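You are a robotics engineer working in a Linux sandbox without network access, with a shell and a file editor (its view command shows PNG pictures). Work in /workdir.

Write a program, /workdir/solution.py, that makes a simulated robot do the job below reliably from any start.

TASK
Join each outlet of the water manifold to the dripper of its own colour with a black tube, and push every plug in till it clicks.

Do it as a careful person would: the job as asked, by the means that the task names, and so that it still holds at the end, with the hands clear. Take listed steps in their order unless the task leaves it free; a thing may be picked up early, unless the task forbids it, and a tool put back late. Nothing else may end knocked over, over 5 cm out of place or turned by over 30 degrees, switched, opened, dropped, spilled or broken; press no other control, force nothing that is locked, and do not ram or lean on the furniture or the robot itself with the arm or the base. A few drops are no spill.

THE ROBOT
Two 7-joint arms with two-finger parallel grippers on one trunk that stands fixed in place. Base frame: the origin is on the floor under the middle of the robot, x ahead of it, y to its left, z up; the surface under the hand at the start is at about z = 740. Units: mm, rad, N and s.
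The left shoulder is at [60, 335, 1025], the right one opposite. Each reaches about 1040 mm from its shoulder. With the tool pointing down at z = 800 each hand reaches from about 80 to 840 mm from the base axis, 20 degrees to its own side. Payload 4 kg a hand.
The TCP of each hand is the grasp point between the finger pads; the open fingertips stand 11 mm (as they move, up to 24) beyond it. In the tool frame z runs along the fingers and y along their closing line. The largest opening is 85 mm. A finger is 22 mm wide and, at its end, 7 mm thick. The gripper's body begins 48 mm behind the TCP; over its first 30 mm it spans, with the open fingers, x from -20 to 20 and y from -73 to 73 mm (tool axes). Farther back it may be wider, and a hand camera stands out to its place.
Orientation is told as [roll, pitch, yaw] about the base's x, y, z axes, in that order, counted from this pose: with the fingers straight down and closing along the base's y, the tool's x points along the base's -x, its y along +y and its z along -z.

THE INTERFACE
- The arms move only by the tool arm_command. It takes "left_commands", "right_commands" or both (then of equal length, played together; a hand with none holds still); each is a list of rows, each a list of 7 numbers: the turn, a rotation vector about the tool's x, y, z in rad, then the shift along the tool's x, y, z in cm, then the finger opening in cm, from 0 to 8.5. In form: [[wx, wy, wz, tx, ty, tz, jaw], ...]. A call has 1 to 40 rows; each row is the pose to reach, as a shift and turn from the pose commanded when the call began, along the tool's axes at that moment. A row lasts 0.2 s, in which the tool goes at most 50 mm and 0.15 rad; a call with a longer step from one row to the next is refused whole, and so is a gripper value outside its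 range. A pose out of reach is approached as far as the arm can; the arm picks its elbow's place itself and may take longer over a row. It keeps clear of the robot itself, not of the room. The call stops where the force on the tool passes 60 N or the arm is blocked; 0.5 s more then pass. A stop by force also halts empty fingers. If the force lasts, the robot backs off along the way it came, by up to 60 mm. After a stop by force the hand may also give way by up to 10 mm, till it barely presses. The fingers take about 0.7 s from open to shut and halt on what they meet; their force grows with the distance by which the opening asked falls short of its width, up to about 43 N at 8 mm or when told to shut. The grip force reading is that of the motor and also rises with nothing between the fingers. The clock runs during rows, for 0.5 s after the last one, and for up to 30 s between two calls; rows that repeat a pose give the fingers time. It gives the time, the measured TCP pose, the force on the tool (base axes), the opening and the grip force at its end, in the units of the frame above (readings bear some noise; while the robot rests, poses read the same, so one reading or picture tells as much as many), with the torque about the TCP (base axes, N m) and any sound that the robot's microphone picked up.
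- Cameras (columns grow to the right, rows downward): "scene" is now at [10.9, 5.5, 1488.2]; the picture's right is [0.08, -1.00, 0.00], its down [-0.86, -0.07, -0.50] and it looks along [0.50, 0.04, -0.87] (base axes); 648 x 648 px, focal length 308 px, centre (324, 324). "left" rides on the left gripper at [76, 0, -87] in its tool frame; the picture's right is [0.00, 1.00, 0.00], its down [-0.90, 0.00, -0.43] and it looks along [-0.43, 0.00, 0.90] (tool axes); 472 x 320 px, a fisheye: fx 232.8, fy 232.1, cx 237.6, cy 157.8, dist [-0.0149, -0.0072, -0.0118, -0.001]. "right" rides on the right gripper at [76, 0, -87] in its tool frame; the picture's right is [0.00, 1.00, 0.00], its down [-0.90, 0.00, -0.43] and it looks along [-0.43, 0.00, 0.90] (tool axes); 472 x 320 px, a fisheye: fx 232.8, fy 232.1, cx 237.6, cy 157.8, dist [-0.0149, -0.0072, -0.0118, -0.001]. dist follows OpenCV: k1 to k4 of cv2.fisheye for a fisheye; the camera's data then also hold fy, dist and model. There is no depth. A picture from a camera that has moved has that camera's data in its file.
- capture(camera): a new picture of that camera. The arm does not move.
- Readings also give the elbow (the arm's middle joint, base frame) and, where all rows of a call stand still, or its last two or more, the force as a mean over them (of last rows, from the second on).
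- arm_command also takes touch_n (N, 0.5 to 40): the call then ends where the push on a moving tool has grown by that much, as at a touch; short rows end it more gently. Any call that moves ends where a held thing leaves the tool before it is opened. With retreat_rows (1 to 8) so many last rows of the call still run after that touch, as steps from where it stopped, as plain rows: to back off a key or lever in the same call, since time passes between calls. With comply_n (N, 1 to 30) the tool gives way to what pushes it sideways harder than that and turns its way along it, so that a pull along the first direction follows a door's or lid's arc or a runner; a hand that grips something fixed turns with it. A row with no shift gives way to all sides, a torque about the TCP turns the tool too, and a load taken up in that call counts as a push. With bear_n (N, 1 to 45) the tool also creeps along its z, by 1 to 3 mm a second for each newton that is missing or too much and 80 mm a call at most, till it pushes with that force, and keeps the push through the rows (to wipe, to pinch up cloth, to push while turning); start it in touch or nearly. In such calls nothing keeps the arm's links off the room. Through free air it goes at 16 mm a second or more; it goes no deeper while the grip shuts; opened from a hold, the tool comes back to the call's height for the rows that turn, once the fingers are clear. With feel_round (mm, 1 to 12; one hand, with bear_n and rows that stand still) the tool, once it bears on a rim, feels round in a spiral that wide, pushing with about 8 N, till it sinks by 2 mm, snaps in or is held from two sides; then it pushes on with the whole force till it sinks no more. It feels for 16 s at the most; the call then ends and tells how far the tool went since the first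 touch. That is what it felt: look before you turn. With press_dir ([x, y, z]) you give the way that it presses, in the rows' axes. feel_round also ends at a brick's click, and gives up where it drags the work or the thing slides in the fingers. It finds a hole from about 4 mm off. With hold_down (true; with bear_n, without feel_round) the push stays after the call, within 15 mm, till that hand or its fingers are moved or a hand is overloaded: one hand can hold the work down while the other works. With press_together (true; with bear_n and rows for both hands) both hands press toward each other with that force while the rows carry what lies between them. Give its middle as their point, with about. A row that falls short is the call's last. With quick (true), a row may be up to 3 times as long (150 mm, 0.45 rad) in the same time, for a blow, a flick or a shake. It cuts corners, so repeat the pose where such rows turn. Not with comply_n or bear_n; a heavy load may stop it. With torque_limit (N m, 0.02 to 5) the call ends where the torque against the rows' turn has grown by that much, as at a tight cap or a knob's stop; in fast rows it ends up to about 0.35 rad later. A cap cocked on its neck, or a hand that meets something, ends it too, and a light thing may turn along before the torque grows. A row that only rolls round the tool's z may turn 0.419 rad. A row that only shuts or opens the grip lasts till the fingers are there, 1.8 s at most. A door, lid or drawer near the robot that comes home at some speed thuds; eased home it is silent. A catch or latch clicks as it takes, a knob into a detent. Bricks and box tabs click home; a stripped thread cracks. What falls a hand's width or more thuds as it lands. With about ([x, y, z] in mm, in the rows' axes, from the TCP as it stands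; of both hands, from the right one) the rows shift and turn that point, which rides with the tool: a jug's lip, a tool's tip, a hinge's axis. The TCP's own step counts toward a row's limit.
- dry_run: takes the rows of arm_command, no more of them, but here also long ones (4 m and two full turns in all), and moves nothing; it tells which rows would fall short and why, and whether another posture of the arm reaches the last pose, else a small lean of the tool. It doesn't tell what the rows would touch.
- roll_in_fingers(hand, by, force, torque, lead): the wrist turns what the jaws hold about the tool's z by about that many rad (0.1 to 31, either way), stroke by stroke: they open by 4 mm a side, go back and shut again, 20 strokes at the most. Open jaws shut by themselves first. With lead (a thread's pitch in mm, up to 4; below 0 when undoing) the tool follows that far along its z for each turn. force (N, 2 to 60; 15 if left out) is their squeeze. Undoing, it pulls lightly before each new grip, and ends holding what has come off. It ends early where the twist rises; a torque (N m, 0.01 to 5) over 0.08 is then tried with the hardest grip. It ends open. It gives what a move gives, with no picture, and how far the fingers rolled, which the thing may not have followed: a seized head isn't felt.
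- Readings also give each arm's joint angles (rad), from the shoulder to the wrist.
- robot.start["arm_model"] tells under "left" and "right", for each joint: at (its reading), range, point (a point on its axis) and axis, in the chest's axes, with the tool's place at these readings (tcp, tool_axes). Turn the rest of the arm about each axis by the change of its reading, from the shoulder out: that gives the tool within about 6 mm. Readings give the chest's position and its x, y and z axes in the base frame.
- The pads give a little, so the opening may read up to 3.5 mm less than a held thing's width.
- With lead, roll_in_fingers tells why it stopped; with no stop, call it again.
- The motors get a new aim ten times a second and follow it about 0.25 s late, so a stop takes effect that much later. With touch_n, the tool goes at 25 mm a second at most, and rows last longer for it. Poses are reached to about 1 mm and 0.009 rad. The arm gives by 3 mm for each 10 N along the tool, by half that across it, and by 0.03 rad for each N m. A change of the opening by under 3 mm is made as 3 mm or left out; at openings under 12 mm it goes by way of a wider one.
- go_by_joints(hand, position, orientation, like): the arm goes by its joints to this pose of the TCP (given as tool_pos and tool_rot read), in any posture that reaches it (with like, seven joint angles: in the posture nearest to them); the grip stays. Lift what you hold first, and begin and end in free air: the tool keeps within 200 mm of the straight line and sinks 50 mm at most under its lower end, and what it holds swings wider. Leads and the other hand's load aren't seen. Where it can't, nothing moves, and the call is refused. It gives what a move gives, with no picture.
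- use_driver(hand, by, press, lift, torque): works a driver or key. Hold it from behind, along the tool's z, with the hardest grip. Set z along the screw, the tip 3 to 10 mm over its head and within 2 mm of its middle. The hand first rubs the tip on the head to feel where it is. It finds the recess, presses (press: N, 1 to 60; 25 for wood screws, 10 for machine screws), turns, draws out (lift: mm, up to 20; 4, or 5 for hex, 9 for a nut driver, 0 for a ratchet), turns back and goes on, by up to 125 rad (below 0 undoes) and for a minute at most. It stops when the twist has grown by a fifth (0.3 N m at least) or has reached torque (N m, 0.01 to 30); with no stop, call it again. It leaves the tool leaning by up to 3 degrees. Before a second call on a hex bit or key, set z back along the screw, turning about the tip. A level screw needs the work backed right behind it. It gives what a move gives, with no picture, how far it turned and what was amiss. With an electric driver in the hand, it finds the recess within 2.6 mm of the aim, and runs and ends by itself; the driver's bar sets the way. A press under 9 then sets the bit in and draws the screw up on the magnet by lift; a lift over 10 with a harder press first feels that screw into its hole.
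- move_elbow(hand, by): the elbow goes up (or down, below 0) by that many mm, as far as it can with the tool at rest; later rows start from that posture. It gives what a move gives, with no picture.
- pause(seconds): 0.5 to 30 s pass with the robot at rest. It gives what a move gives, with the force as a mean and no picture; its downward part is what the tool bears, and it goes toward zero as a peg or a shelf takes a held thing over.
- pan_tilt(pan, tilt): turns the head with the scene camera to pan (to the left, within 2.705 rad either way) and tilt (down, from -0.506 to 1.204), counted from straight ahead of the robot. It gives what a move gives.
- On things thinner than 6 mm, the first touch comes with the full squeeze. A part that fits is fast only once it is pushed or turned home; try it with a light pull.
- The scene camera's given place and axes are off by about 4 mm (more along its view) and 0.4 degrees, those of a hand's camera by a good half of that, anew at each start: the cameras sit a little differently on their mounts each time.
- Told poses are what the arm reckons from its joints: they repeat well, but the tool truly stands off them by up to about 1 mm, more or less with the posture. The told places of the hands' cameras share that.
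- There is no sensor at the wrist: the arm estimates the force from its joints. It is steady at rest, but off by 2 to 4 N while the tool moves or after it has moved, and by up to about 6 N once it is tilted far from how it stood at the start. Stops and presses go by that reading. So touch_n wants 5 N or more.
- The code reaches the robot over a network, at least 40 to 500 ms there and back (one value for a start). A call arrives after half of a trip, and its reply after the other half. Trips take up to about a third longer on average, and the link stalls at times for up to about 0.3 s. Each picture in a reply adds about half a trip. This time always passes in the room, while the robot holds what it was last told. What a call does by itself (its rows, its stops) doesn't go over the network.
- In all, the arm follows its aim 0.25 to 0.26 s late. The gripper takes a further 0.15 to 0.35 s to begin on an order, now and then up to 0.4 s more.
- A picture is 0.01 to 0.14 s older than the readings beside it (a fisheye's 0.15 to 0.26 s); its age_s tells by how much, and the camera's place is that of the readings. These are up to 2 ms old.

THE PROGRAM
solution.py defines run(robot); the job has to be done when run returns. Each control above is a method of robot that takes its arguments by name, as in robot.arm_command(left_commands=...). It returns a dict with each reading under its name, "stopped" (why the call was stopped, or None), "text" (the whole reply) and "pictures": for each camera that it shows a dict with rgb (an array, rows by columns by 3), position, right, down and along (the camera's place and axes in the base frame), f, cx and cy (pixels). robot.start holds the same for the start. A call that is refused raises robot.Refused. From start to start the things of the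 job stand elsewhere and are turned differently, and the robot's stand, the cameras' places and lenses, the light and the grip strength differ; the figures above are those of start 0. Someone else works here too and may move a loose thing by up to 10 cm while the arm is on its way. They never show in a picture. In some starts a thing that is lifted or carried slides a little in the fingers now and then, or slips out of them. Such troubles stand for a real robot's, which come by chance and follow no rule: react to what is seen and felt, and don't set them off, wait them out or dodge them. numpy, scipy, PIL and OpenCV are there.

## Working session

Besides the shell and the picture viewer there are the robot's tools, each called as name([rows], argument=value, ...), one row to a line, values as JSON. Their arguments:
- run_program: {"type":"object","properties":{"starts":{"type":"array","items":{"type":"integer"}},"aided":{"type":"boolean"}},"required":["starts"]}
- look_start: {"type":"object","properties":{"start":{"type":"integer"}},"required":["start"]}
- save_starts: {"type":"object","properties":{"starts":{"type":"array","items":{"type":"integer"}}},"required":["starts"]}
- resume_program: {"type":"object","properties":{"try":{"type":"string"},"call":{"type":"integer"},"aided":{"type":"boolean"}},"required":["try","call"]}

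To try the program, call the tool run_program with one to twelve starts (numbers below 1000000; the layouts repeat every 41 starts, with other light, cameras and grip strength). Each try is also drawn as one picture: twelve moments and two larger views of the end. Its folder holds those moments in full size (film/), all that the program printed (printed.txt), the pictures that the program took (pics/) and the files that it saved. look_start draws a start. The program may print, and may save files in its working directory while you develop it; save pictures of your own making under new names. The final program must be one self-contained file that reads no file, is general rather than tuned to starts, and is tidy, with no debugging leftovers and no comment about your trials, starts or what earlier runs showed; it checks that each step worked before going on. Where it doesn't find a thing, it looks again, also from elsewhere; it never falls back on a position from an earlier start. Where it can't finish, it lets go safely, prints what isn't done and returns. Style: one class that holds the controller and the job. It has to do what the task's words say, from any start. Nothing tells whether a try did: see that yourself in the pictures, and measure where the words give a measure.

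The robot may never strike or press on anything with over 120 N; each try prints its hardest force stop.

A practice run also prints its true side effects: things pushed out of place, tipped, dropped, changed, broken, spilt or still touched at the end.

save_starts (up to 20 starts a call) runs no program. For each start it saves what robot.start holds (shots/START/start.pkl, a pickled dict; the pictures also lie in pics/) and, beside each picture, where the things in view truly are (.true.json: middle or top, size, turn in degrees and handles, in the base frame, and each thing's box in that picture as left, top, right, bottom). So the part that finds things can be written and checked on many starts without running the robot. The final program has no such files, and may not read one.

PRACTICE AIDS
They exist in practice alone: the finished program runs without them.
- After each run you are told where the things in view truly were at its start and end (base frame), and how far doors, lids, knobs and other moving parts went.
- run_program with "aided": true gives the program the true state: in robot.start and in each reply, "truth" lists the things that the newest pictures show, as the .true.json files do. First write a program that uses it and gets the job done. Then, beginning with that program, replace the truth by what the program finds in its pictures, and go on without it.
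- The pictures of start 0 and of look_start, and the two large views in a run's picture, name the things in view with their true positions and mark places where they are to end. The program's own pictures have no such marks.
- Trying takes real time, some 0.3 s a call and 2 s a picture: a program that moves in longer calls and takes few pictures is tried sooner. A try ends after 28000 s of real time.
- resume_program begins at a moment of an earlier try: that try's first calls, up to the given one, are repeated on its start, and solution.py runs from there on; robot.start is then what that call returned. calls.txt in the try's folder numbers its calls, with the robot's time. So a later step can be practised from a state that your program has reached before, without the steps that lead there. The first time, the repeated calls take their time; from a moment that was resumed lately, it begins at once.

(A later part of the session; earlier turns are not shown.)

```bash
cd /workdir && ls -la && cat core.py
```

```text
total 108
drwxr-xr-x  7 agent agent  4096 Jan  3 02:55 .
drwxr-xr-x 22 root  root   4096 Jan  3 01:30 ..
-rw-r--r--  1 agent agent  1833 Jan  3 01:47 base.py
-rw-r--r--  1 agent agent 23473 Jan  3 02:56 cal.pkl
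-rw-r--r--  1 agent agent 13394 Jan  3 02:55 core.py
-rw-r--r--  1 agent agent  3110 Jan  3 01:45 fix.json
-rw-r--r--  1 agent agent  2143 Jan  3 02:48 lib.py
-rw-r--r--  1 agent agent   970 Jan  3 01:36 mont.py
drwxr-xr-x  2 agent agent  4096 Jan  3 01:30 pics
drwxr-xr-x 18 agent agent  4096 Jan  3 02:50 runs
drwxr-xr-x 31 agent agent  4096 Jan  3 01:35 shots
-rw-r--r--  1 agent agent  6320 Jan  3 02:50 solution.py
drwxr-xr-x  3 agent agent  4096 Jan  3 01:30 start0
-rw-r--r--  1 agent agent  1190 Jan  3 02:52 t_cal.py
-rw-r--r--  1 agent agent  2201 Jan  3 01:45 t_fix.py
-rw-r--r--  1 agent agent  2107 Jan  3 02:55 t_plug.py
-rw-r--r--  1 agent agent   389 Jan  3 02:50 t_rough.py
drwxr-xr-x  2 agent agent  4096 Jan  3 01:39 v
import itertools

import cv2
import numpy as np
from scipy.optimize import least_squares, linear_sum_assignment, minimize
from scipy.spatial.transform import Rotation

SIDE = {"left": 1, "right": -1}
TABLE = 740.0
DOWN = np.diag([-1.0, 1.0, -1.0])
COLUMNS = 6
SPACING = 76.0
SETBACK = (0.0, 70.0)
HEIGHT = (34.0, 104.0)


def frame(pose):
    return Rotation.from_euler("ZXY", [pose[5], pose[3], pose[4]]).as_matrix() @ DOWN


def heading(yaw):
    return np.array([np.cos(yaw), np.sin(yaw), 0.0])


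def wrap(angle):
    return (angle + np.pi) % (2 * np.pi) - np.pi


def remount(picture, error):
    axes = np.array([picture["right"], picture["down"], picture["along"]])
    return dict(picture, eye=picture["position"] + error[:3] @ axes,
                axes=Rotation.from_rotvec(error[3:]).as_matrix() @ axes)


def project(view, points):
    q = (np.asarray(points, float) - view["eye"]) @ view["axes"].T
    if "dist" in view:
        radius = np.hypot(q[..., 0], q[..., 1]) + 1e-9
        angle = np.minimum(np.arctan2(radius, q[..., 2]), 1.4)
        scale = angle * np.polyval([*view["dist"][::-1], 1.0], angle ** 2) / radius
    else:
        scale = 1 / np.maximum(q[..., 2], 1.0)
    return q[..., :2] * scale[..., None] * [view["f"], view.get("fy", view["f"])] + [view["cx"], view["cy"]]


def grid(origin, first, second, along_first, along_second):
    return (np.asarray(origin, float) + along_first[:, None, None] * np.asarray(first, float)
            + along_second[None, :, None] * np.asarray(second, float))


def sample(view, image, points, outside=0):
    pixels = project(view, points).astype(np.float32)
    return cv2.remap(image, pixels[..., 0], pixels[..., 1], cv2.INTER_LINEAR, borderValue=outside)


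def lattice(place):
    """Hole centres [row, column] of the fixture at (x, y, yaw); row 0 are the outlets, column 0 is leftmost."""
    across = ((COLUMNS - 1) / 2 - np.arange(COLUMNS))[:, None] * SPACING * heading(place[2] + np.pi / 2)
    return np.array([[place[0], place[1], TABLE + up] + back * heading(place[2]) + across
                     for back, up in zip(SETBACK, HEIGHT)])


def coloured_spots(rgb):
    """Pixels of the small patches whose colour stands out most from their surroundings."""
    chroma = cv2.cvtColor(rgb.astype(np.float32) / 255, cv2.COLOR_RGB2Lab)[..., 1:].copy()
    contrast = np.linalg.norm(cv2.GaussianBlur(chroma, (0, 0), 2) - cv2.GaussianBlur(chroma, (0, 0), 5), axis=2)
    rows, columns = np.nonzero((contrast == cv2.dilate(contrast, np.ones((11, 11)))) & (contrast > 8))
    best = np.argsort(-contrast[rows, columns])[:30]
    return np.c_[columns[best], rows[best]].astype(float)


def rough_place(view):
    spots = coloured_spots(view["rgb"])
    if len(spots) < 7:
        return None
    rays = np.c_[(spots - [view["cx"], view["cy"]]) / view["f"], np.ones(len(spots))] @ view["axes"]
    level = view["eye"] + rays * ((TABLE + HEIGHT[0] - view["eye"][2]) / rays[:, 2:])

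    def misses(place):
        cubes = lattice(place).reshape(-1, 3) + 10 * heading(place[2]) + [0, 0, 4]
        offsets = project(view, cubes)[:, None] - spots
        nearest = np.linalg.norm(offsets, axis=2).argmin(1)
        return offsets[np.arange(len(cubes)), nearest]

    def misfit(place):
        return np.minimum(np.linalg.norm(misses(place), axis=1), 4).sum()

    guesses = []
    for (i, a), (j, b) in itertools.permutations(enumerate(level), 2):
        steps = round(np.linalg.norm(a - b) / SPACING)
        yaw = wrap(np.arctan2(a[1] - b[1], a[0] - b[0]) - np.pi / 2)
        if 2 <= steps < COLUMNS and abs(np.linalg.norm(a - b) - steps * SPACING) < 10 and abs(yaw) < 0.8:
            for column in range(COLUMNS - steps):
                middle = a - ((COLUMNS - 1) / 2 - column) * SPACING * heading(yaw + np.pi / 2) - 8 * heading(yaw)
                guesses.append([middle[0], middle[1], yaw])
    if not guesses:
        return None
    place = least_squares(lambda p: misses(p).ravel(), min(guesses, key=misfit), loss="cauchy",
                          x_scale=[1, 1, 0.01]).x
    return place if (np.linalg.norm(misses(place), axis=1) < 3).sum() >= 8 else None


def face_patch(view, hole, yaw, half):
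    """The picture laid on the socket's face, at 0.5 mm a pixel, and the points it was taken at."""
    steps = np.arange(-half, half + 0.25, 0.5)
    points = grid(hole, [0, 0, 1], heading(yaw + np.pi / 2), steps, steps)
    return sample(view, view["rgb"].astype(np.float32), points), points


def hole_response(view, hole, yaw, reach):
    """How much each spot within reach of the expected one looks like a dark hole in a plain face."""
    patch, points = face_patch(view, hole, yaw, reach + 8)
    light = patch.max(2)
    v, u = np.mgrid[-16:17, -16:17].reshape(2, -1) / 2
    radius = np.hypot(u, v)
    inside = radius <= 8
    shading = np.linalg.qr(np.c_[inside, u * inside, v * inside])[0]
    shape = np.clip(radius - 3, 0, 1.5) * inside
    shape -= shading @ (shading.T @ shape)

    def correlate(image, kernel):
        return cv2.filter2D(image.astype(float), -1, kernel.reshape(33, 33))[16:-16, 16:-16]

    spread = correlate(light ** 2, inside * 1.0) - sum(correlate(light, base) ** 2 for base in shading.T)
    score = correlate(light, shape / np.linalg.norm(shape)) / np.sqrt(np.maximum(spread, 0) + 9 * inside.sum())
    return score, points[16:-16, 16:-16]


def faces_camera(view, hole, yaw):
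    sight = view["eye"] - hole
    u, v = project(view, hole)
    return 30 < u < 442 and 15 < v < 300 and -sight @ heading(yaw) > 0.4 * np.linalg.norm(sight)


def find_holes(view, place, reach):
    """Pixels of the open holes, by (row, column); all are sought together first, then each by itself."""
    holes = lattice(place)
    maps = {key: hole_response(view, holes[key], place[2], reach) for key in np.ndindex(holes.shape[:2])
            if faces_camera(view, holes[key], place[2])}
    found = {}
    for key, (score, points) in maps.items():
        together = sum(cv2.dilate(np.maximum(other, 0) ** 3, np.ones((5, 5)))
                       for (row, _), (other, _) in maps.items() if row == key[0])
        shift = points[np.unravel_index(together.argmax(), score.shape)]
        score = np.where(np.linalg.norm(points - shift, axis=2) < 4, score, 0)
        if score.max() > 0.7:
            weight = np.maximum(score - 0.85 * score.max(), 0)
            found[key] = project(view, np.tensordot(weight, points) / weight.sum())
    return found


def calibrate(pictures, place):
    """Fits the fixture's place and the hand cameras' mounting errors to the holes in (hand, picture) pairs."""
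    prior = np.tile([2.0, 2.0, 3.0, 0.005, 0.005, 0.005], 2)

    def mounts(x):
        return dict(zip(SIDE, x[3:].reshape(2, 6)))

    def residuals(x):
        holes, out = lattice(x), [x[3:] / prior]
        for (hand, picture), found in zip(pictures, sightings):
            view = remount(picture, mounts(x)[hand])
            out += [(project(view, holes[key]) - pixel) / 0.5 for key, pixel in found.items()]
        return np.concatenate(out)

    def sight(x, reach):
        return [find_holes(remount(picture, mounts(x)[hand]), x, reach) for hand, picture in pictures]

    guesses = [np.r_[place + [ahead, 0, 0], np.zeros(12)] for ahead in (0, -12, 12, -24, 24, -36, 36)]
    x = max(guesses, key=lambda guess: sum(map(len, sight(guess, 16))))
    for reach in (16, 4):
        sightings = sight(x, reach)
        x = least_squares(residuals, x, loss="cauchy", f_scale=2.0, x_scale=np.r_[1, 1, 0.005, prior]).x
    good = np.linalg.norm(residuals(x)[12:].reshape(-1, 2), axis=1) < 3
    return x[:3], mounts(x), sightings, good


PLUG_Z = TABLE + 7.0
PLUG_PARTS = ((-30.0, -20.5, 2.3, 2.3), (-20.5, -12.5, 3.2, 4.5), (-12.5, 9.5, 7.6, 7.6), (9.5, 20.5, 2.7, 2.7))


def shade_map(view, xs, ys):
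    """Top view at the height of a lying plug: brightness as a share of the bare table's, and where it is seen."""
    points = grid([0, 0, PLUG_Z], [1, 0, 0], [0, 1, 0], xs, ys)
    light = sample(view, view["rgb"].astype(np.float32).mean(2), points)
    pixels = project(view, points)
    seen = ((np.hypot(pixels[..., 0] - 236, pixels[..., 1] - 160) < 225) & (pixels[..., 1] > 1) & (pixels[..., 1] < 200))
    size = int(34 / (xs[1] - xs[0])) | 1
    smooth = cv2.GaussianBlur(light, (0, 0), 2 / (xs[1] - xs[0]))
    bare = cv2.morphologyEx(smooth, cv2.MORPH_CLOSE, np.ones((size, size), np.uint8))
    bare = cv2.GaussianBlur(bare, (0, 0), size / 8)
    return light / (bare + 1), bare, seen


def plug_outline(along, across, slant=(0.0, 0.0)):
    """Share of each cell that a plug covers, seen along a line that leans by slant from the vertical."""
    cell = along[1] - along[0]
    canvas = np.zeros((4 * len(along), 4 * len(across)), np.uint8)
    angle = np.linspace(0, 2 * np.pi, 24, endpoint=False)
    ring = np.c_[slant[0] * np.sin(angle), np.cos(angle) + slant[1] * np.sin(angle)]
    for start, end, start_radius, end_radius in PLUG_PARTS:
        rim = np.r_[ring * start_radius + [start, 0], ring * end_radius + [end, 0]]
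        pixels = ((rim - [along[0], across[0]]) / cell * 4 + 1.5)[:, ::-1]
        cv2.fillConvexPoly(canvas, cv2.convexHull(np.round(pixels * 16).astype(np.int32)), 255, shift=4)
    return cv2.resize(canvas.astype(np.float32) / 255, (len(across), len(along)), interpolation=cv2.INTER_AREA)


def darkness(shade):
    return np.clip((0.92 - shade) / 0.3, 0, 1)


def plug_candidates(dark, cell):
    """(row, column, yaw) of the cells of a top view that look most like a plug's middle."""
    steps = np.arange(-round(28 / cell), round(28 / cell) + 1) * cell
    outline = plug_outline(steps, steps)
    near = cv2.dilate(outline, np.ones((int(9 / cell) | 1,) * 2, np.uint8)) * (steps[:, None] > -24)
    scores = []
    yaws = np.radians(np.arange(0, 360, 10))
    for yaw in yaws:
        turn = cv2.getRotationMatrix2D((len(steps) // 2,) * 2, np.degrees(yaw), 1)
        shape, weight = (cv2.warpAffine(image.astype(np.float32), turn, outline.shape) for image in (outline, near))
        weight /= weight.sum()
        shape -= (shape * weight).sum()
        shape /= np.sqrt((shape ** 2 * weight).sum())
        spread = cv2.filter2D(dark ** 2, -1, weight) - cv2.filter2D(dark, -1, weight) ** 2
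        scores.append(cv2.filter2D(dark, -1, shape * weight) / np.sqrt(np.maximum(spread, 0) + 0.01))
    best = np.max(scores, axis=0)
    peaks = (best == cv2.dilate(best, np.ones((int(14 / cell) | 1,) * 2, np.uint8))) & (best > 0.5)
    return [(row, column, yaws[np.argmax([score[row, column] for score in scores])])
            for row, column in zip(*np.nonzero(peaks))]


def plug_patch(shade, xs, ys, plug, along, across):
    points = grid([plug[0], plug[1], 0], heading(plug[2]), heading(plug[2] + np.pi / 2), along, across)
    cells = ((points[..., :2] - [xs[0], ys[0]]) / (xs[1] - xs[0])).astype(np.float32)
    return cv2.remap(shade, cells[..., 1], cells[..., 0], cv2.INTER_LINEAR, borderMode=cv2.BORDER_REPLICATE)


def fit_plug(view, shade, xs, ys, guess):
    """Refines (x, y, yaw) of a plug by its outline; gives it with the match and how hemmed in its flanks are."""
    along, across = np.arange(-25, 27.0), np.arange(-25, 26.0)
    sight = np.array([guess[0], guess[1], PLUG_Z]) - view["eye"]
    slant = [sight @ heading(guess[2] + turn) / -sight[2] for turn in (0, np.pi / 2)]
    outline = cv2.GaussianBlur(plug_outline(along, across, slant), (0, 0), 0.7)
    weight = cv2.dilate(outline, np.ones((7, 7), np.uint8))

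    def misfit(plug):
        return (weight * (darkness(plug_patch(shade, xs, ys, plug, along, across)) - outline)).ravel()

    scale = np.array([1, 1, 0.06])
    step = least_squares(lambda s: misfit(guess + (s - 10) * scale), np.full(3, 10.0), diff_step=0.04,
                         loss="soft_l1", f_scale=0.3, max_nfev=20).x
    plug = guess + (step - 10) * scale
    patch = plug_patch(shade, xs, ys, plug, along, across)
    dark = darkness(patch)
    match = 1 - (misfit(plug) ** 2).sum() / (outline ** 2).sum()
    body = patch[np.ix_(np.abs(along + 1.5) < 8, np.abs(across) < 5)]
    tip = dark[np.ix_((along > 13) & (along < 19), np.abs(across) < 1.5)].mean()
    flanks = (np.abs(along[:, None] + 5) < 15) & (np.abs(across) < 24) & (cv2.dilate(outline, np.ones((5, 5))) < 0.1)
    return {"pose": plug, "match": match, "grey": np.percentile(body, 25), "solid": np.percentile(body, 90) - np.percentile(body, 10),
            "tip": np.percentile(body, 25) - np.median(plug_patch(shade, xs, ys, plug, np.arange(-32, -23.0), np.arange(-4, 5.0)).min(1)),
            "crowd": float((patch[flanks] < 0.5).sum())}


def find_plugs(view, low, high, cell):
    """Plugs that lie on the table between the corners low and high."""
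    xs, ys = (np.arange(a - 40, b + 40, cell) for a, b in zip(low, high))
    shade, bare, seen = shade_map(view, xs, ys)
    plugs = []
    for row, column, yaw in plug_candidates(darkness(shade), cell):
        if seen[row, column] and low[0] < xs[row] < high[0] and low[1] < ys[column] < high[1]:
            plug = max((fit_plug(view, shade, xs, ys, np.array([xs[row] - back * np.cos(yaw), ys[column] - back * np.sin(yaw), yaw + flip]))
                        for flip, back in ((0, 0), (np.pi, 3))), key=lambda plug: plug["match"])
            plug["bare"] = bare[row, column] / np.percentile(bare[seen], 70)
            plugs.append(plug)
    return plugs
```

```bash
cd /workdir && cat base.py && cat lib.py && tail -60 solution.py && ls runs
```

```text
import numpy as np, cv2, pickle
from scipy.spatial.transform import Rotation as Rot
np.set_printoptions(suppress=True,precision=2,linewidth=200)
DOWN=np.diag([-1.,1.,-1.])
def rpy(r,p,y): return Rot.from_euler('xyz',[r,p,y]).as_matrix()@DOWN
class B:
    def __init__(s,robot):
        s.r=robot;s.st=robot.start;s.jaw={};s.cmd={}
        for h in ('left','right'):
            s.jaw[h]=0 if s.st[h+'_finger_force']>15 else min(8.5,s.st[h+'_opening']/10)
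            s.cmd[h]=s.pose(h)
    def pose(s,h): return np.array(s.st[h+'_tool_pos']),rpy(*s.st[h+'_tool_rot'])
    def move(s,goals,step=45,turn=0.14,hold=0,quiet=False,**kw):
        n=1;W={}
        for h,(q,Q) in goals.items():
            p,R=s.cmd[h];W[h]=Rot.from_matrix(R.T@Q).as_rotvec()
            n=max(n,int(np.ceil(max(np.linalg.norm(q-p)/step,np.linalg.norm(W[h])/turn))))
        a={}
        for h,(q,Q) in goals.items():
            p,R=s.cmd[h]
            a[h+'_commands']=[[float(x) for x in (*(W[h]*min(k,n)/n),*(R.T@(q-p)*min(k,n)/n/10),s.jaw[h])] for k in range(1,n+1+hold)]
        s.st=s.r.arm_command(**a,**kw)
        for h,(q,Q) in goals.items():
            s.cmd[h]=s.pose(h) if s.st['stopped'] or 'bear_n' in kw else (np.array(q,float),Q)
            if not quiet: s.show(h)
        return s.st
    def go(s,h,p=None,R=None,jaw=None,**kw):
        if R is None: R=s.cmd[h][1]
        if p is None: p=s.cmd[h][0]
        if jaw is not None: s.jaw[h]=jaw
        return s.move({h:(np.array(p,float),R)},**kw)
    def show(s,h):
        t=s.st
        std=('time','left','right','chest','head','stops so','stopped')
        ex={k:v for k,v in t.items() if not k.startswith(std) and k not in('text','pictures')}
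        print(h[0],t['time'],t[h+'_tool_pos'],t[h+'_tool_rot'],'F',t[h+'_wrist_force'],'op',t[h+'_opening'],t['stopped'] or '',ex or '')
import numpy as np, cv2, json, pickle
from scipy.spatial.transform import Rotation as Rot
np.set_printoptions(suppress=True,precision=2,linewidth=200)
def load(path):
    d=json.load(open(path+'.json'))
    d={k:(np.array(v) if isinstance(v,list) else v) for k,v in d.items()}
    d['rgb']=cv2.imread(path+'.png')[:,:,::-1].copy()
    return d
def axes(p): return np.array([p['right'],p['down'],p['along']])
def proj(p,X):
    q=(np.asarray(X,float)-p['position'])@axes(p).T
    if 'dist' in p:
        r=np.hypot(q[...,0],q[...,1])+1e-9;t=np.arctan2(r,q[...,2]);k=p['dist']
        td=t*(1+k[0]*t**2+k[1]*t**4+k[2]*t**6+k[3]*t**8)
        return np.stack([p['cx']+p['f']*td*q[...,0]/r,p['cy']+p['fy']*td*q[...,1]/r],-1)
    return np.stack([p['cx']+p['f']*q[...,0]/q[...,2],p['cy']+p['f']*q[...,1]/q[...,2]],-1)
def ray(p,uv):
    uv=np.asarray(uv,float)
    x=(uv[...,0]-p['cx'])/p['f'];y=(uv[...,1]-p['cy'])/p.get('fy',p['f'])
    if 'dist' in p:
        td=np.hypot(x,y)+1e-12;t=td.copy();k=p['dist']
        for _ in range(10): t=td/(1+k[0]*t**2+k[1]*t**4+k[2]*t**6+k[3]*t**8)
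        d=np.stack([np.sin(t)*x/td,np.sin(t)*y/td,np.cos(t)],-1)
    else:
        d=np.stack([x,y,np.ones_like(x)],-1);d/=np.linalg.norm(d,axis=-1,keepdims=True)
    return d@axes(p)
def tri(obs):
    A=np.zeros((3,3));b=np.zeros(3)
    for p,uv in obs:
        d=ray(p,uv);M=np.eye(3)-np.outer(d,d);A+=M;b+=M@p['position']
    return np.linalg.solve(A,b)
def onz(p,uv,z):
    d=ray(p,uv);return p['position']+d*((z-p['position'][2])/d[...,2])[...,None]
def mont(ims,cols):
    h=max(i.shape[0] for i in ims);w=max(i.shape[1] for i in ims)
    rows=(len(ims)+cols-1)//cols
    o=np.zeros((rows*h,cols*w,3),np.uint8)
    for k,i in enumerate(ims):
        if i.ndim==2: i=np.dstack([i]*3)
        o[k//cols*h:k//cols*h+i.shape[0],k%cols*w:k%cols*w+i.shape[1]]=i
    return o
def plane(p,o,u,v,nu,nv,res):
    a=(np.arange(nu)-(nu-1)/2)*res;b=(np.arange(nv)-(nv-1)/2)*res
    X=np.array(o,float)+a[None,:,None]*np.array(u,float)+b[:,None,None]*np.array(v,float)
    m=proj(p,X).astype(np.float32)
    return cv2.remap(p['rgb'],m[...,0],m[...,1],cv2.INTER_CUBIC)
        cubes = lattice(place).reshape(-1, 3) + 8 * heading(place[2]) + [0, 0, 2]
        offsets = project(view, cubes)[:, None] - spots
        nearest = np.linalg.norm(offsets, axis=2).argmin(1)
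        return offsets[np.arange(len(cubes)), nearest]

    def misfit(place):
        return np.minimum(np.linalg.norm(misses(place), axis=1), 4).sum()

    guesses = []
    for (i, a), (j, b) in itertools.permutations(enumerate(level), 2):
        steps = round(np.linalg.norm(a - b) / SPACING)
        yaw = wrap(np.arctan2(a[1] - b[1], a[0] - b[0]) - np.pi / 2)
        if 2 <= steps < COLUMNS and abs(np.linalg.norm(a - b) - steps * SPACING) < 10 and abs(yaw) < 0.8:
            for column in range(COLUMNS - steps):
                middle = a - ((COLUMNS - 1) / 2 - column) * SPACING * heading(yaw + np.pi / 2) - 8 * heading(yaw)
                guesses.append([middle[0], middle[1], yaw])
    if not guesses:
        return None
    place = least_squares(lambda p: misses(p).ravel(), min(guesses, key=misfit), loss="cauchy",
                          x_scale=[1, 1, 0.01]).x
    return place if (np.linalg.norm(misses(place), axis=1) < 3).sum() >= 8 else None


class Job:
    def __init__(self, robot):
        self.robot = robot
        self.state = robot.start
        self.aim = {hand: np.zeros(6) for hand in SIDE}
        self.jaw = {hand: 85.0 for hand in SIDE}

    def pose(self, hand):
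        turn = Rotation.from_euler("xyz", self.state[hand + "_tool_rot"])
        yaw, roll, pitch = turn.as_euler("ZXY")
        last = self.aim[hand][5]
        return np.array([*self.state[hand + "_tool_pos"], roll, pitch, last + wrap(yaw - last)])

    def move(self, goals, step=45.0):
        for hand in goals: self.aim[hand] = self.pose(hand)
        n = max(int(np.ceil(max(np.linalg.norm(g[:3]-self.aim[h][:3])/step, np.abs(g[3:]-self.aim[h][3:]).sum()/0.14))) for h,g in goals.items())
        a={}
        for h,g in goals.items():
            p=self.aim[h];R=frame(p);rows=[]
            for k in range(1,n+1):
                q=p+(g-p)*k/n
                rows.append([*Rotation.from_matrix(R.T@frame(q)).as_rotvec(),*(R.T@(q-p)[:3]/10),self.jaw[h]/10])
            a[h+'_commands']=np.array(rows).tolist()
        self.state=self.robot.arm_command(**a)
        for h,g in goals.items():
            self.aim[h]=g.copy();e=self.pose(h)-g
            if np.abs(e[:3]).max()>2 or np.abs(e[3:]).max()>.015 or self.state['stopped']: print(h,g.round(2),e.round(2),self.state['stopped'],self.state[h+'_joint angles'])

def run(robot):
    j=Job(robot)
    j.move({h:np.array([420,300*s,1020,0,0,0.4*s]) for h,s in SIDE.items()})
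    robot.pan_tilt(pan=0,tilt=0.95)
    v=remount(robot.capture(camera='scene')['pictures']['scene'],np.zeros(6))
    x,y,yaw=rough_place(v);print(x,y,yaw)
    for dx,dy,z,roll,pitch,yw in [(-140,150,960,0,0,0),(-70,130,900,0,-0.45,0),(-50,120,900,-0.45,-0.15,-0.2),(-130,230,890,0.25,0,1.4)]:
        j.move({h:np.array([x+dx,y+dy*s,z,roll*s,pitch,yw*s]) for h,s in SIDE.items()})
        for h in SIDE: robot.capture(camera=h)
002_start1
004_start0
005_start0
006_start0
007_start0
008_start0
009_start0
010_start0
011_start14
011_start2
011_start20
011_start24
011_start25
011_start27
011_start6
011_start9
```

```bash
cd /workdir && cat t_plug.py t_cal.py && ls runs/011_start2 runs/011_start2/pics && cat shots/0/pics/000_scene.true.json | head -80
```

```text
from core import *
import core,glob,time,json,pickle
from lib import load,mont
np.set_printoptions(suppress=True,precision=2,linewidth=200)
import os
C=pickle.load(open('cal.pkl','rb')) if os.path.exists('cal.pkl') else {}
ims=[];T=[];Fp=[]
for d in sorted(glob.glob('runs/011_*')):
    pics=[(h,load(f[:-4])) for h in SIDE for f in sorted(glob.glob(d+f'/pics/*{h}.png'))[1:]]
    if not pics: continue
    if d not in C:
        pl=rough_place(remount(load(sorted(glob.glob(d+'/pics/*scene.png'))[-1][:-4]),np.zeros(6)))
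        C[d]=calibrate(pics,pl);print(d,pl,C[d][0],C[d][3].sum())
    p,m=C[d][:2];s=d.split('start')[1]
    tr=np.array([[*t['centre'],np.radians(t['yaw']-90)] for t in json.load(open(f'shots/{s}/pics/000_scene.true.json'))['things'] if t['name']=='tube plug'])
    for k in (0,4):
        h,pic=pics[k];v=remount(pic,m[h]);yc=v['eye'][1]
        lo,hi=(p[0]-272,yc-290),(p[0]-25,yc+290)
        t=time.time();P=find_plugs(v,lo,hi,1.25);t=time.time()-t
        xs,ys=(np.arange(a - 40, b + 40, 1.5) for a, b in zip(lo, hi))
        im=cv2.cvtColor((np.clip(shade_map(v,xs,ys)[0],0,1)*255).astype(np.uint8),cv2.COLOR_GRAY2BGR)
        for q in P:
            x,y,a=q['pose'];c=np.array([y-ys[0],x-xs[0]])/1.5
            e=np.hypot(tr[:,0]-x,tr[:,1]-y);i=e.argmin();row=[q[k] for k in('match','grey','solid','tip','bare','crowd')]
            if e[i]<8: T.append([int(s),x-tr[i,0],y-tr[i,1],np.degrees(wrap(a-tr[i,3])),*row])
            else: Fp.append([int(s),x-p[0],y-p[1],np.degrees(a),*row])
            cv2.line(im,tuple(c.astype(int)),tuple((c+18*np.array([np.sin(a),np.cos(a)])).astype(int)),(0,255,0) if q['match']>.7 else (0,0,255),1)
        for x,y,_,_ in tr:
            if lo[1]<y<hi[1] and not any(np.hypot(q['pose'][0]-x,q['pose'][1]-y)<8 for q in P): print('miss',s,h,x-p[0],y-yc)
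        ims.append(im)
pickle.dump(C,open('cal.pkl','wb'))
T=np.array(T);print(t,len(T));print(np.percentile(T,[0,5,50,95,100],axis=0));print(T[(np.abs(T[:,3])>6)|(T[:,4]<.7)]);Fp=np.array(Fp);print(Fp[(Fp[:,4]>.68)&(Fp[:,4]<.9)]);print(T[T[:,4]<.85])
cv2.imwrite('v/a.png',mont(ims,4))
from core import *
import core,glob,time
from lib import load
np.set_printoptions(suppress=True,precision=2,linewidth=200)
for d in sorted(glob.glob('runs/011_*')):
    pl=rough_place(remount(load(sorted(glob.glob(d+'/pics/*scene.png'))[-1][:-4]),np.zeros(6)))
    pics=[(h,load(f[:-4])) for h in SIDE for f in sorted(glob.glob(d+f'/pics/*{h}.png'))[1:]]
    print(d,pl)
    if not pics: continue
    t=time.time();p,m,S,good=calibrate(pics,pl)
    print('  ',p,[len(s) for s in S],good.sum(),len(good),m['left']*[1,1,1,57,57,57],m['right']*[1,1,1,57,57,57],round(time.time()-t,1))
    prior=np.tile([2.0, 2.0, 3.0, 0.005, 0.005, 0.005], 2)
    def res(x):
        core.SPACING=x[15];core.SETBACK=(0,x[16]);core.HEIGHT=(x[17],x[18])
        H=lattice(x);o=[x[3:15]/prior]
        for (h,pic),f in zip(pics,S):
            v=remount(pic,x[3:9] if h=='left' else x[9:15]);o+=[(project(v,H[k])-u)/.5 for k,u in f.items()]
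        return np.concatenate(o)
    r=least_squares(res,np.r_[p,m['left'],m['right'],76,70,34,106],loss='cauchy',f_scale=2,x_scale='jac')
    print('   free',r.x[:3],r.x[15:],np.median(np.abs(r.fun[12:]))*.5)
    core.SPACING=76;core.SETBACK=(0,70);core.HEIGHT=(34,106)
runs/011_start2:
calls.txt
film
film.png
pics
printed.txt
solution.py

runs/011_start2/pics:
000_left.json
000_left.png
000_right.json
000_right.png
000_scene.json
000_scene.png
003_scene.json
003_scene.png
005_left.json
005_left.png
006_right.json
006_right.png
009_left.json
009_left.png
010_right.json
010_right.png
012_left.json
012_left.png
013_right.json
013_right.png
016_left.json
016_left.png
017_right.json
017_right.png
{"time_s": 0.0, "things": [{"name": "drip tube", "centre": [572.0, 233.0, 743.0], "corners": [[627.0, 245.0, 743.0], [507.0, 276.0, 747.0], [490.0, 238.0, 747.0], [613.0, 183.0, 742.0]], "top_z": 748.0, "box": [245, 264, 279, 301]}, {"name": "tube plug", "centre": [489.0, 284.0, 747.0], "size": [16.0, 16.0, 41.0], "yaw": -114.0, "tilt": 90, "foot_top_z": [737.0, 758.0], "box": [236, 294, 246, 305]}, {"name": "tube plug", "centre": [472.0, 246.0, 747.0], "size": [16.0, 16.0, 41.0], "yaw": -114.0, "tilt": 90, "foot_top_z": [737.0, 758.0], "box": [248, 300, 257, 311]}, {"name": "drip tube", "centre": [452.0, 159.0, 743.0], "corners": [[521.0, 158.0, 742.0], [375.0, 199.0, 747.0], [366.0, 159.0, 747.0], [510.0, 124.0, 742.0]], "top_z": 748.0, "box": [262, 294, 298, 341]}, {"name": "tube plug", "centre": [357.0, 204.0, 747.0], "size": [16.0, 16.0, 41.0], "yaw": -104.0, "tilt": 90, "foot_top_z": [737.0, 758.0], "box": [255, 336, 264, 350]}, {"name": "tube plug", "centre": [347.0, 163.0, 747.0], "size": [16.0, 16.0, 41.0], "yaw": -104.0, "tilt": 90, "foot_top_z": [737.0, 758.0], "box": [270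, 340, 278, 355]}, {"name": "drip tube", "centre": [557.0, 89.0, 774.0], "corners": [[610.0, 91.0, 807.0], [588.0, 139.0, 793.0], [482.0, 73.0, 747.0], [497.0, 34.0, 747.0]], "top_z": 808.0, "box": [293, 257, 328, 307]}, {"name": "tube plug", "centre": [464.0, 65.0, 747.0], "size": [16.0, 16.0, 41.0], "yaw": -68.0, "tilt": 90, "foot_top_z": [737.0, 758.0], "box": [311, 307, 318, 319]}, {"name": "tube plug", "centre": [479.0, 27.0, 747.0], "size": [16.0, 16.0, 41.0], "yaw": -68.0, "tilt": 90, "foot_top_z": [737.0, 758.0], "box": [325, 303, 333, 316]}, {"name": "drip tube", "centre": [501.0, -2.0, 743.0], "corners": [[568.0, 8.0, 742.0], [550.0, 43.0, 742.0], [417.0, -19.0, 747.0], [435.0, -57.0, 747.0]], "top_z": 748.0, "box": [324, 284, 358, 329]}, {"name": "tube plug", "centre": [399.0, -28.0, 747.0], "size": [16.0, 16.0, 41.0], "yaw": -64.0, "tilt": 90, "foot_top_z": [737.0, 758.0], "box": [343, 329, 351, 343]}, {"name": "tube plug", "centre": [417.0, -65.0, 747.0], "size": [16.0, 16.0, 41.0], "yaw": -64.0, "tilt": 90, "foot_top_z": [737.0, 758.0], "box": [357, 324, 365, 338]}, {"name": "drip tube", "centre": [540.0, -223.0, 743.0], "corners": [[609.0, -231.0, 742.0], [468.0, -174.0, 747.0], [454.0, -214.0, 747.0], [594.0, -264.0, 742.0]], "top_z": 748.0, "box": [400, 284, 430, 323]}, {"name": "tube plug", "centre": [450.0, -168.0, 747.0], "size": [16.0, 16.0, 41.0], "yaw": -110.0, "tilt": 90, "foot_top_z": [737.0, 758.0], "box": [394, 317, 402, 330]}, {"name": "tube plug", "centre": [436.0, -207.0, 747.0], "size": [16.0, 16.0, 41.0], "yaw": -110.0, "tilt": 90, "foot_top_z": [737.0, 758.0], "box": [409, 323, 416, 336]}, {"name": "drip tube", "centre": [455.0, -240.0, 750.0], "corners": [[520.0, -249.0, 746.0], [505.0, -202.0, 756.0], [369.0, -241.0, 747.0], [381.0, -281.0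, 747.0]], "top_z": 759.0, "box": [409, 302, 442, 352]}]}
```

View /workdir/start0/pics/000_scene.png

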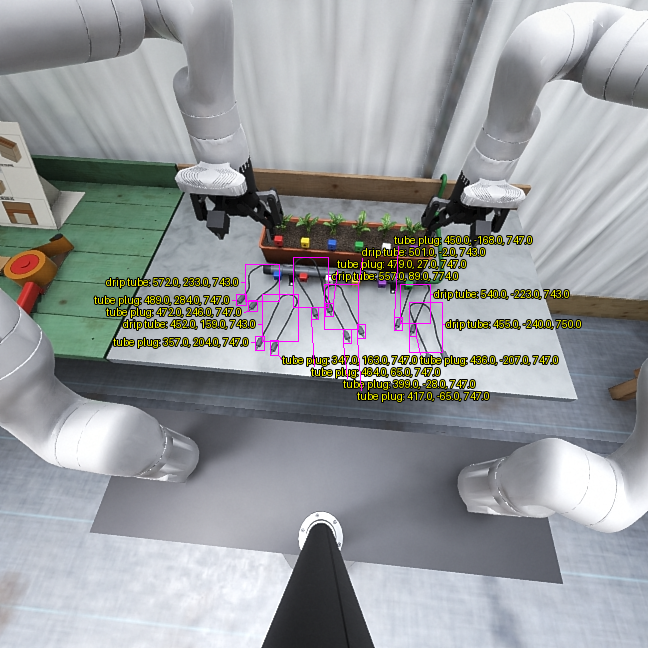

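View /workdir/v/a.png

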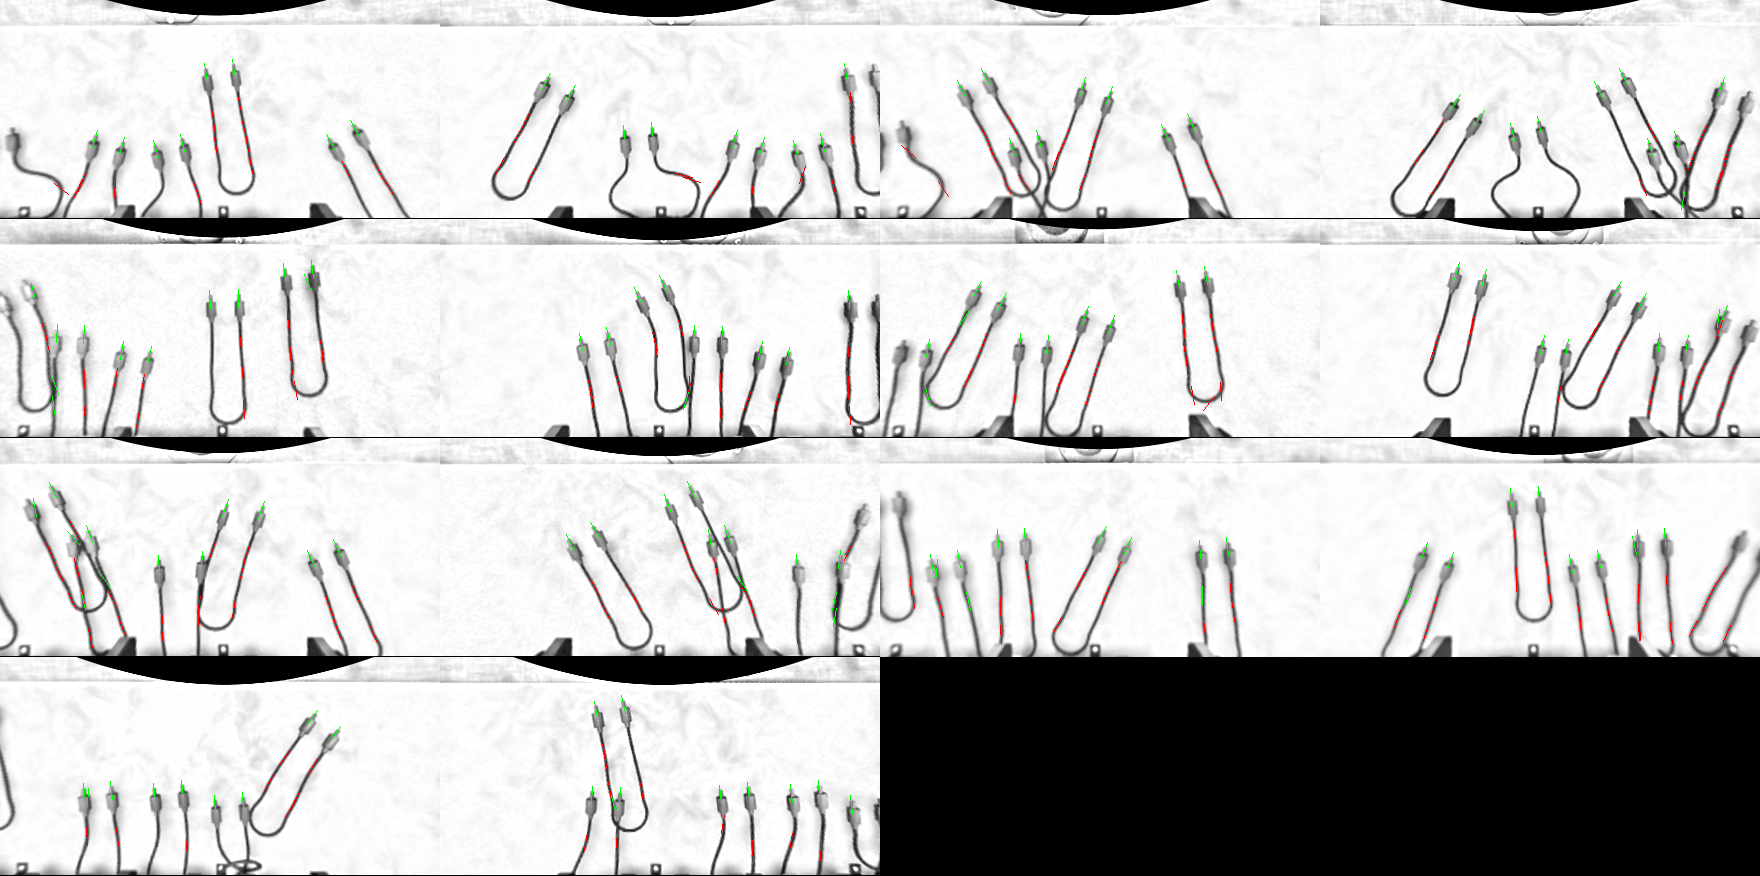

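```bash
cd /workdir && for r in 007 010; do echo == $r; sed -n '/^def run/,$p' runs/${r}_start0/solution.py; done; ls runs/007_start0/pics runs/010_start0/pics | head -80
```

```text
== 007
def run(robot):
    b=B(robot)
    y=np.radians(-113);d=np.array([np.cos(y),np.sin(y),0])
    p=np.array([310,153,830])-5*d
    b.go('right',p,rpy(0,0,y));robot.capture(camera='right')
    p[2]=780;b.go('right',p);p[2]=766;b.go('right',p,step=8);b.go('right',jaw=0)
    b.move({'left':(np.array([353,440,900.]),b.cmd['left'][1]),'right':(np.array([310,160,900.]),b.cmd['right'][1])})
    def tcp(tip,R): return np.array(tip)-R@np.array([-25.5,0,19])
    RL=rpy(-0.3,0,0);RR=rpy(0.4,0,-0.3)
    b.move({'left':(tcp([535,185,870],RL),RL),'right':(tcp([535,-25,870],RR),RR)})
    print(b.st['left_joint angles'],b.st['right_joint angles'])
    robot.capture(camera='scene')
    b.go('left',tcp([545,185,775],RL));robot.capture(camera='scene');robot.capture(camera='left')
== 010
def run(robot):
    b=B(robot)
    def tcp(tip,R): return np.array(tip)-R@np.array([-25.5,0,19])
    RL=rpy(-0.3,0,0)
    for dy,dz in ((0,-1),(2,0),(3,0),(-2,0),(-3,0),(0,2),(0,3),(0,-2),(0,-3),(0,-4)):
        print('off',dy,dz)
        b.go('left',tcp([550,185+dy,774+dz],RL),RL,step=4,quiet=True)
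        r=b.go('left',tcp([580,185+dy,774+dz],RL),RL,step=3)
        r=b.go('left',tcp([545,185+dy,774+dz],RL),RL,step=5,quiet=True)
    for dy,dz in ((4,0),(0,5)):
        print('feel',dy,dz)
        b.go('left',tcp([553,185+dy,774+dz],RL),RL,step=4)
        r=b.go('left',hold=1,bear_n=22,feel_round=6,press_dir=[-1,0,0]);print([l for l in r['text'].split('\n') if not l.startswith(('left_','right_','chest','head'))])
        r=b.go('left',tcp([545,185,774],RL),RL,step=5)
runs/007_start0/pics:
047_right.json
047_right.png
055_scene.json
055_scene.png
057_scene.json
057_scene.png
058_left.json
058_left.png

runs/010_start0/pics:
061_left.json
061_left.png
```

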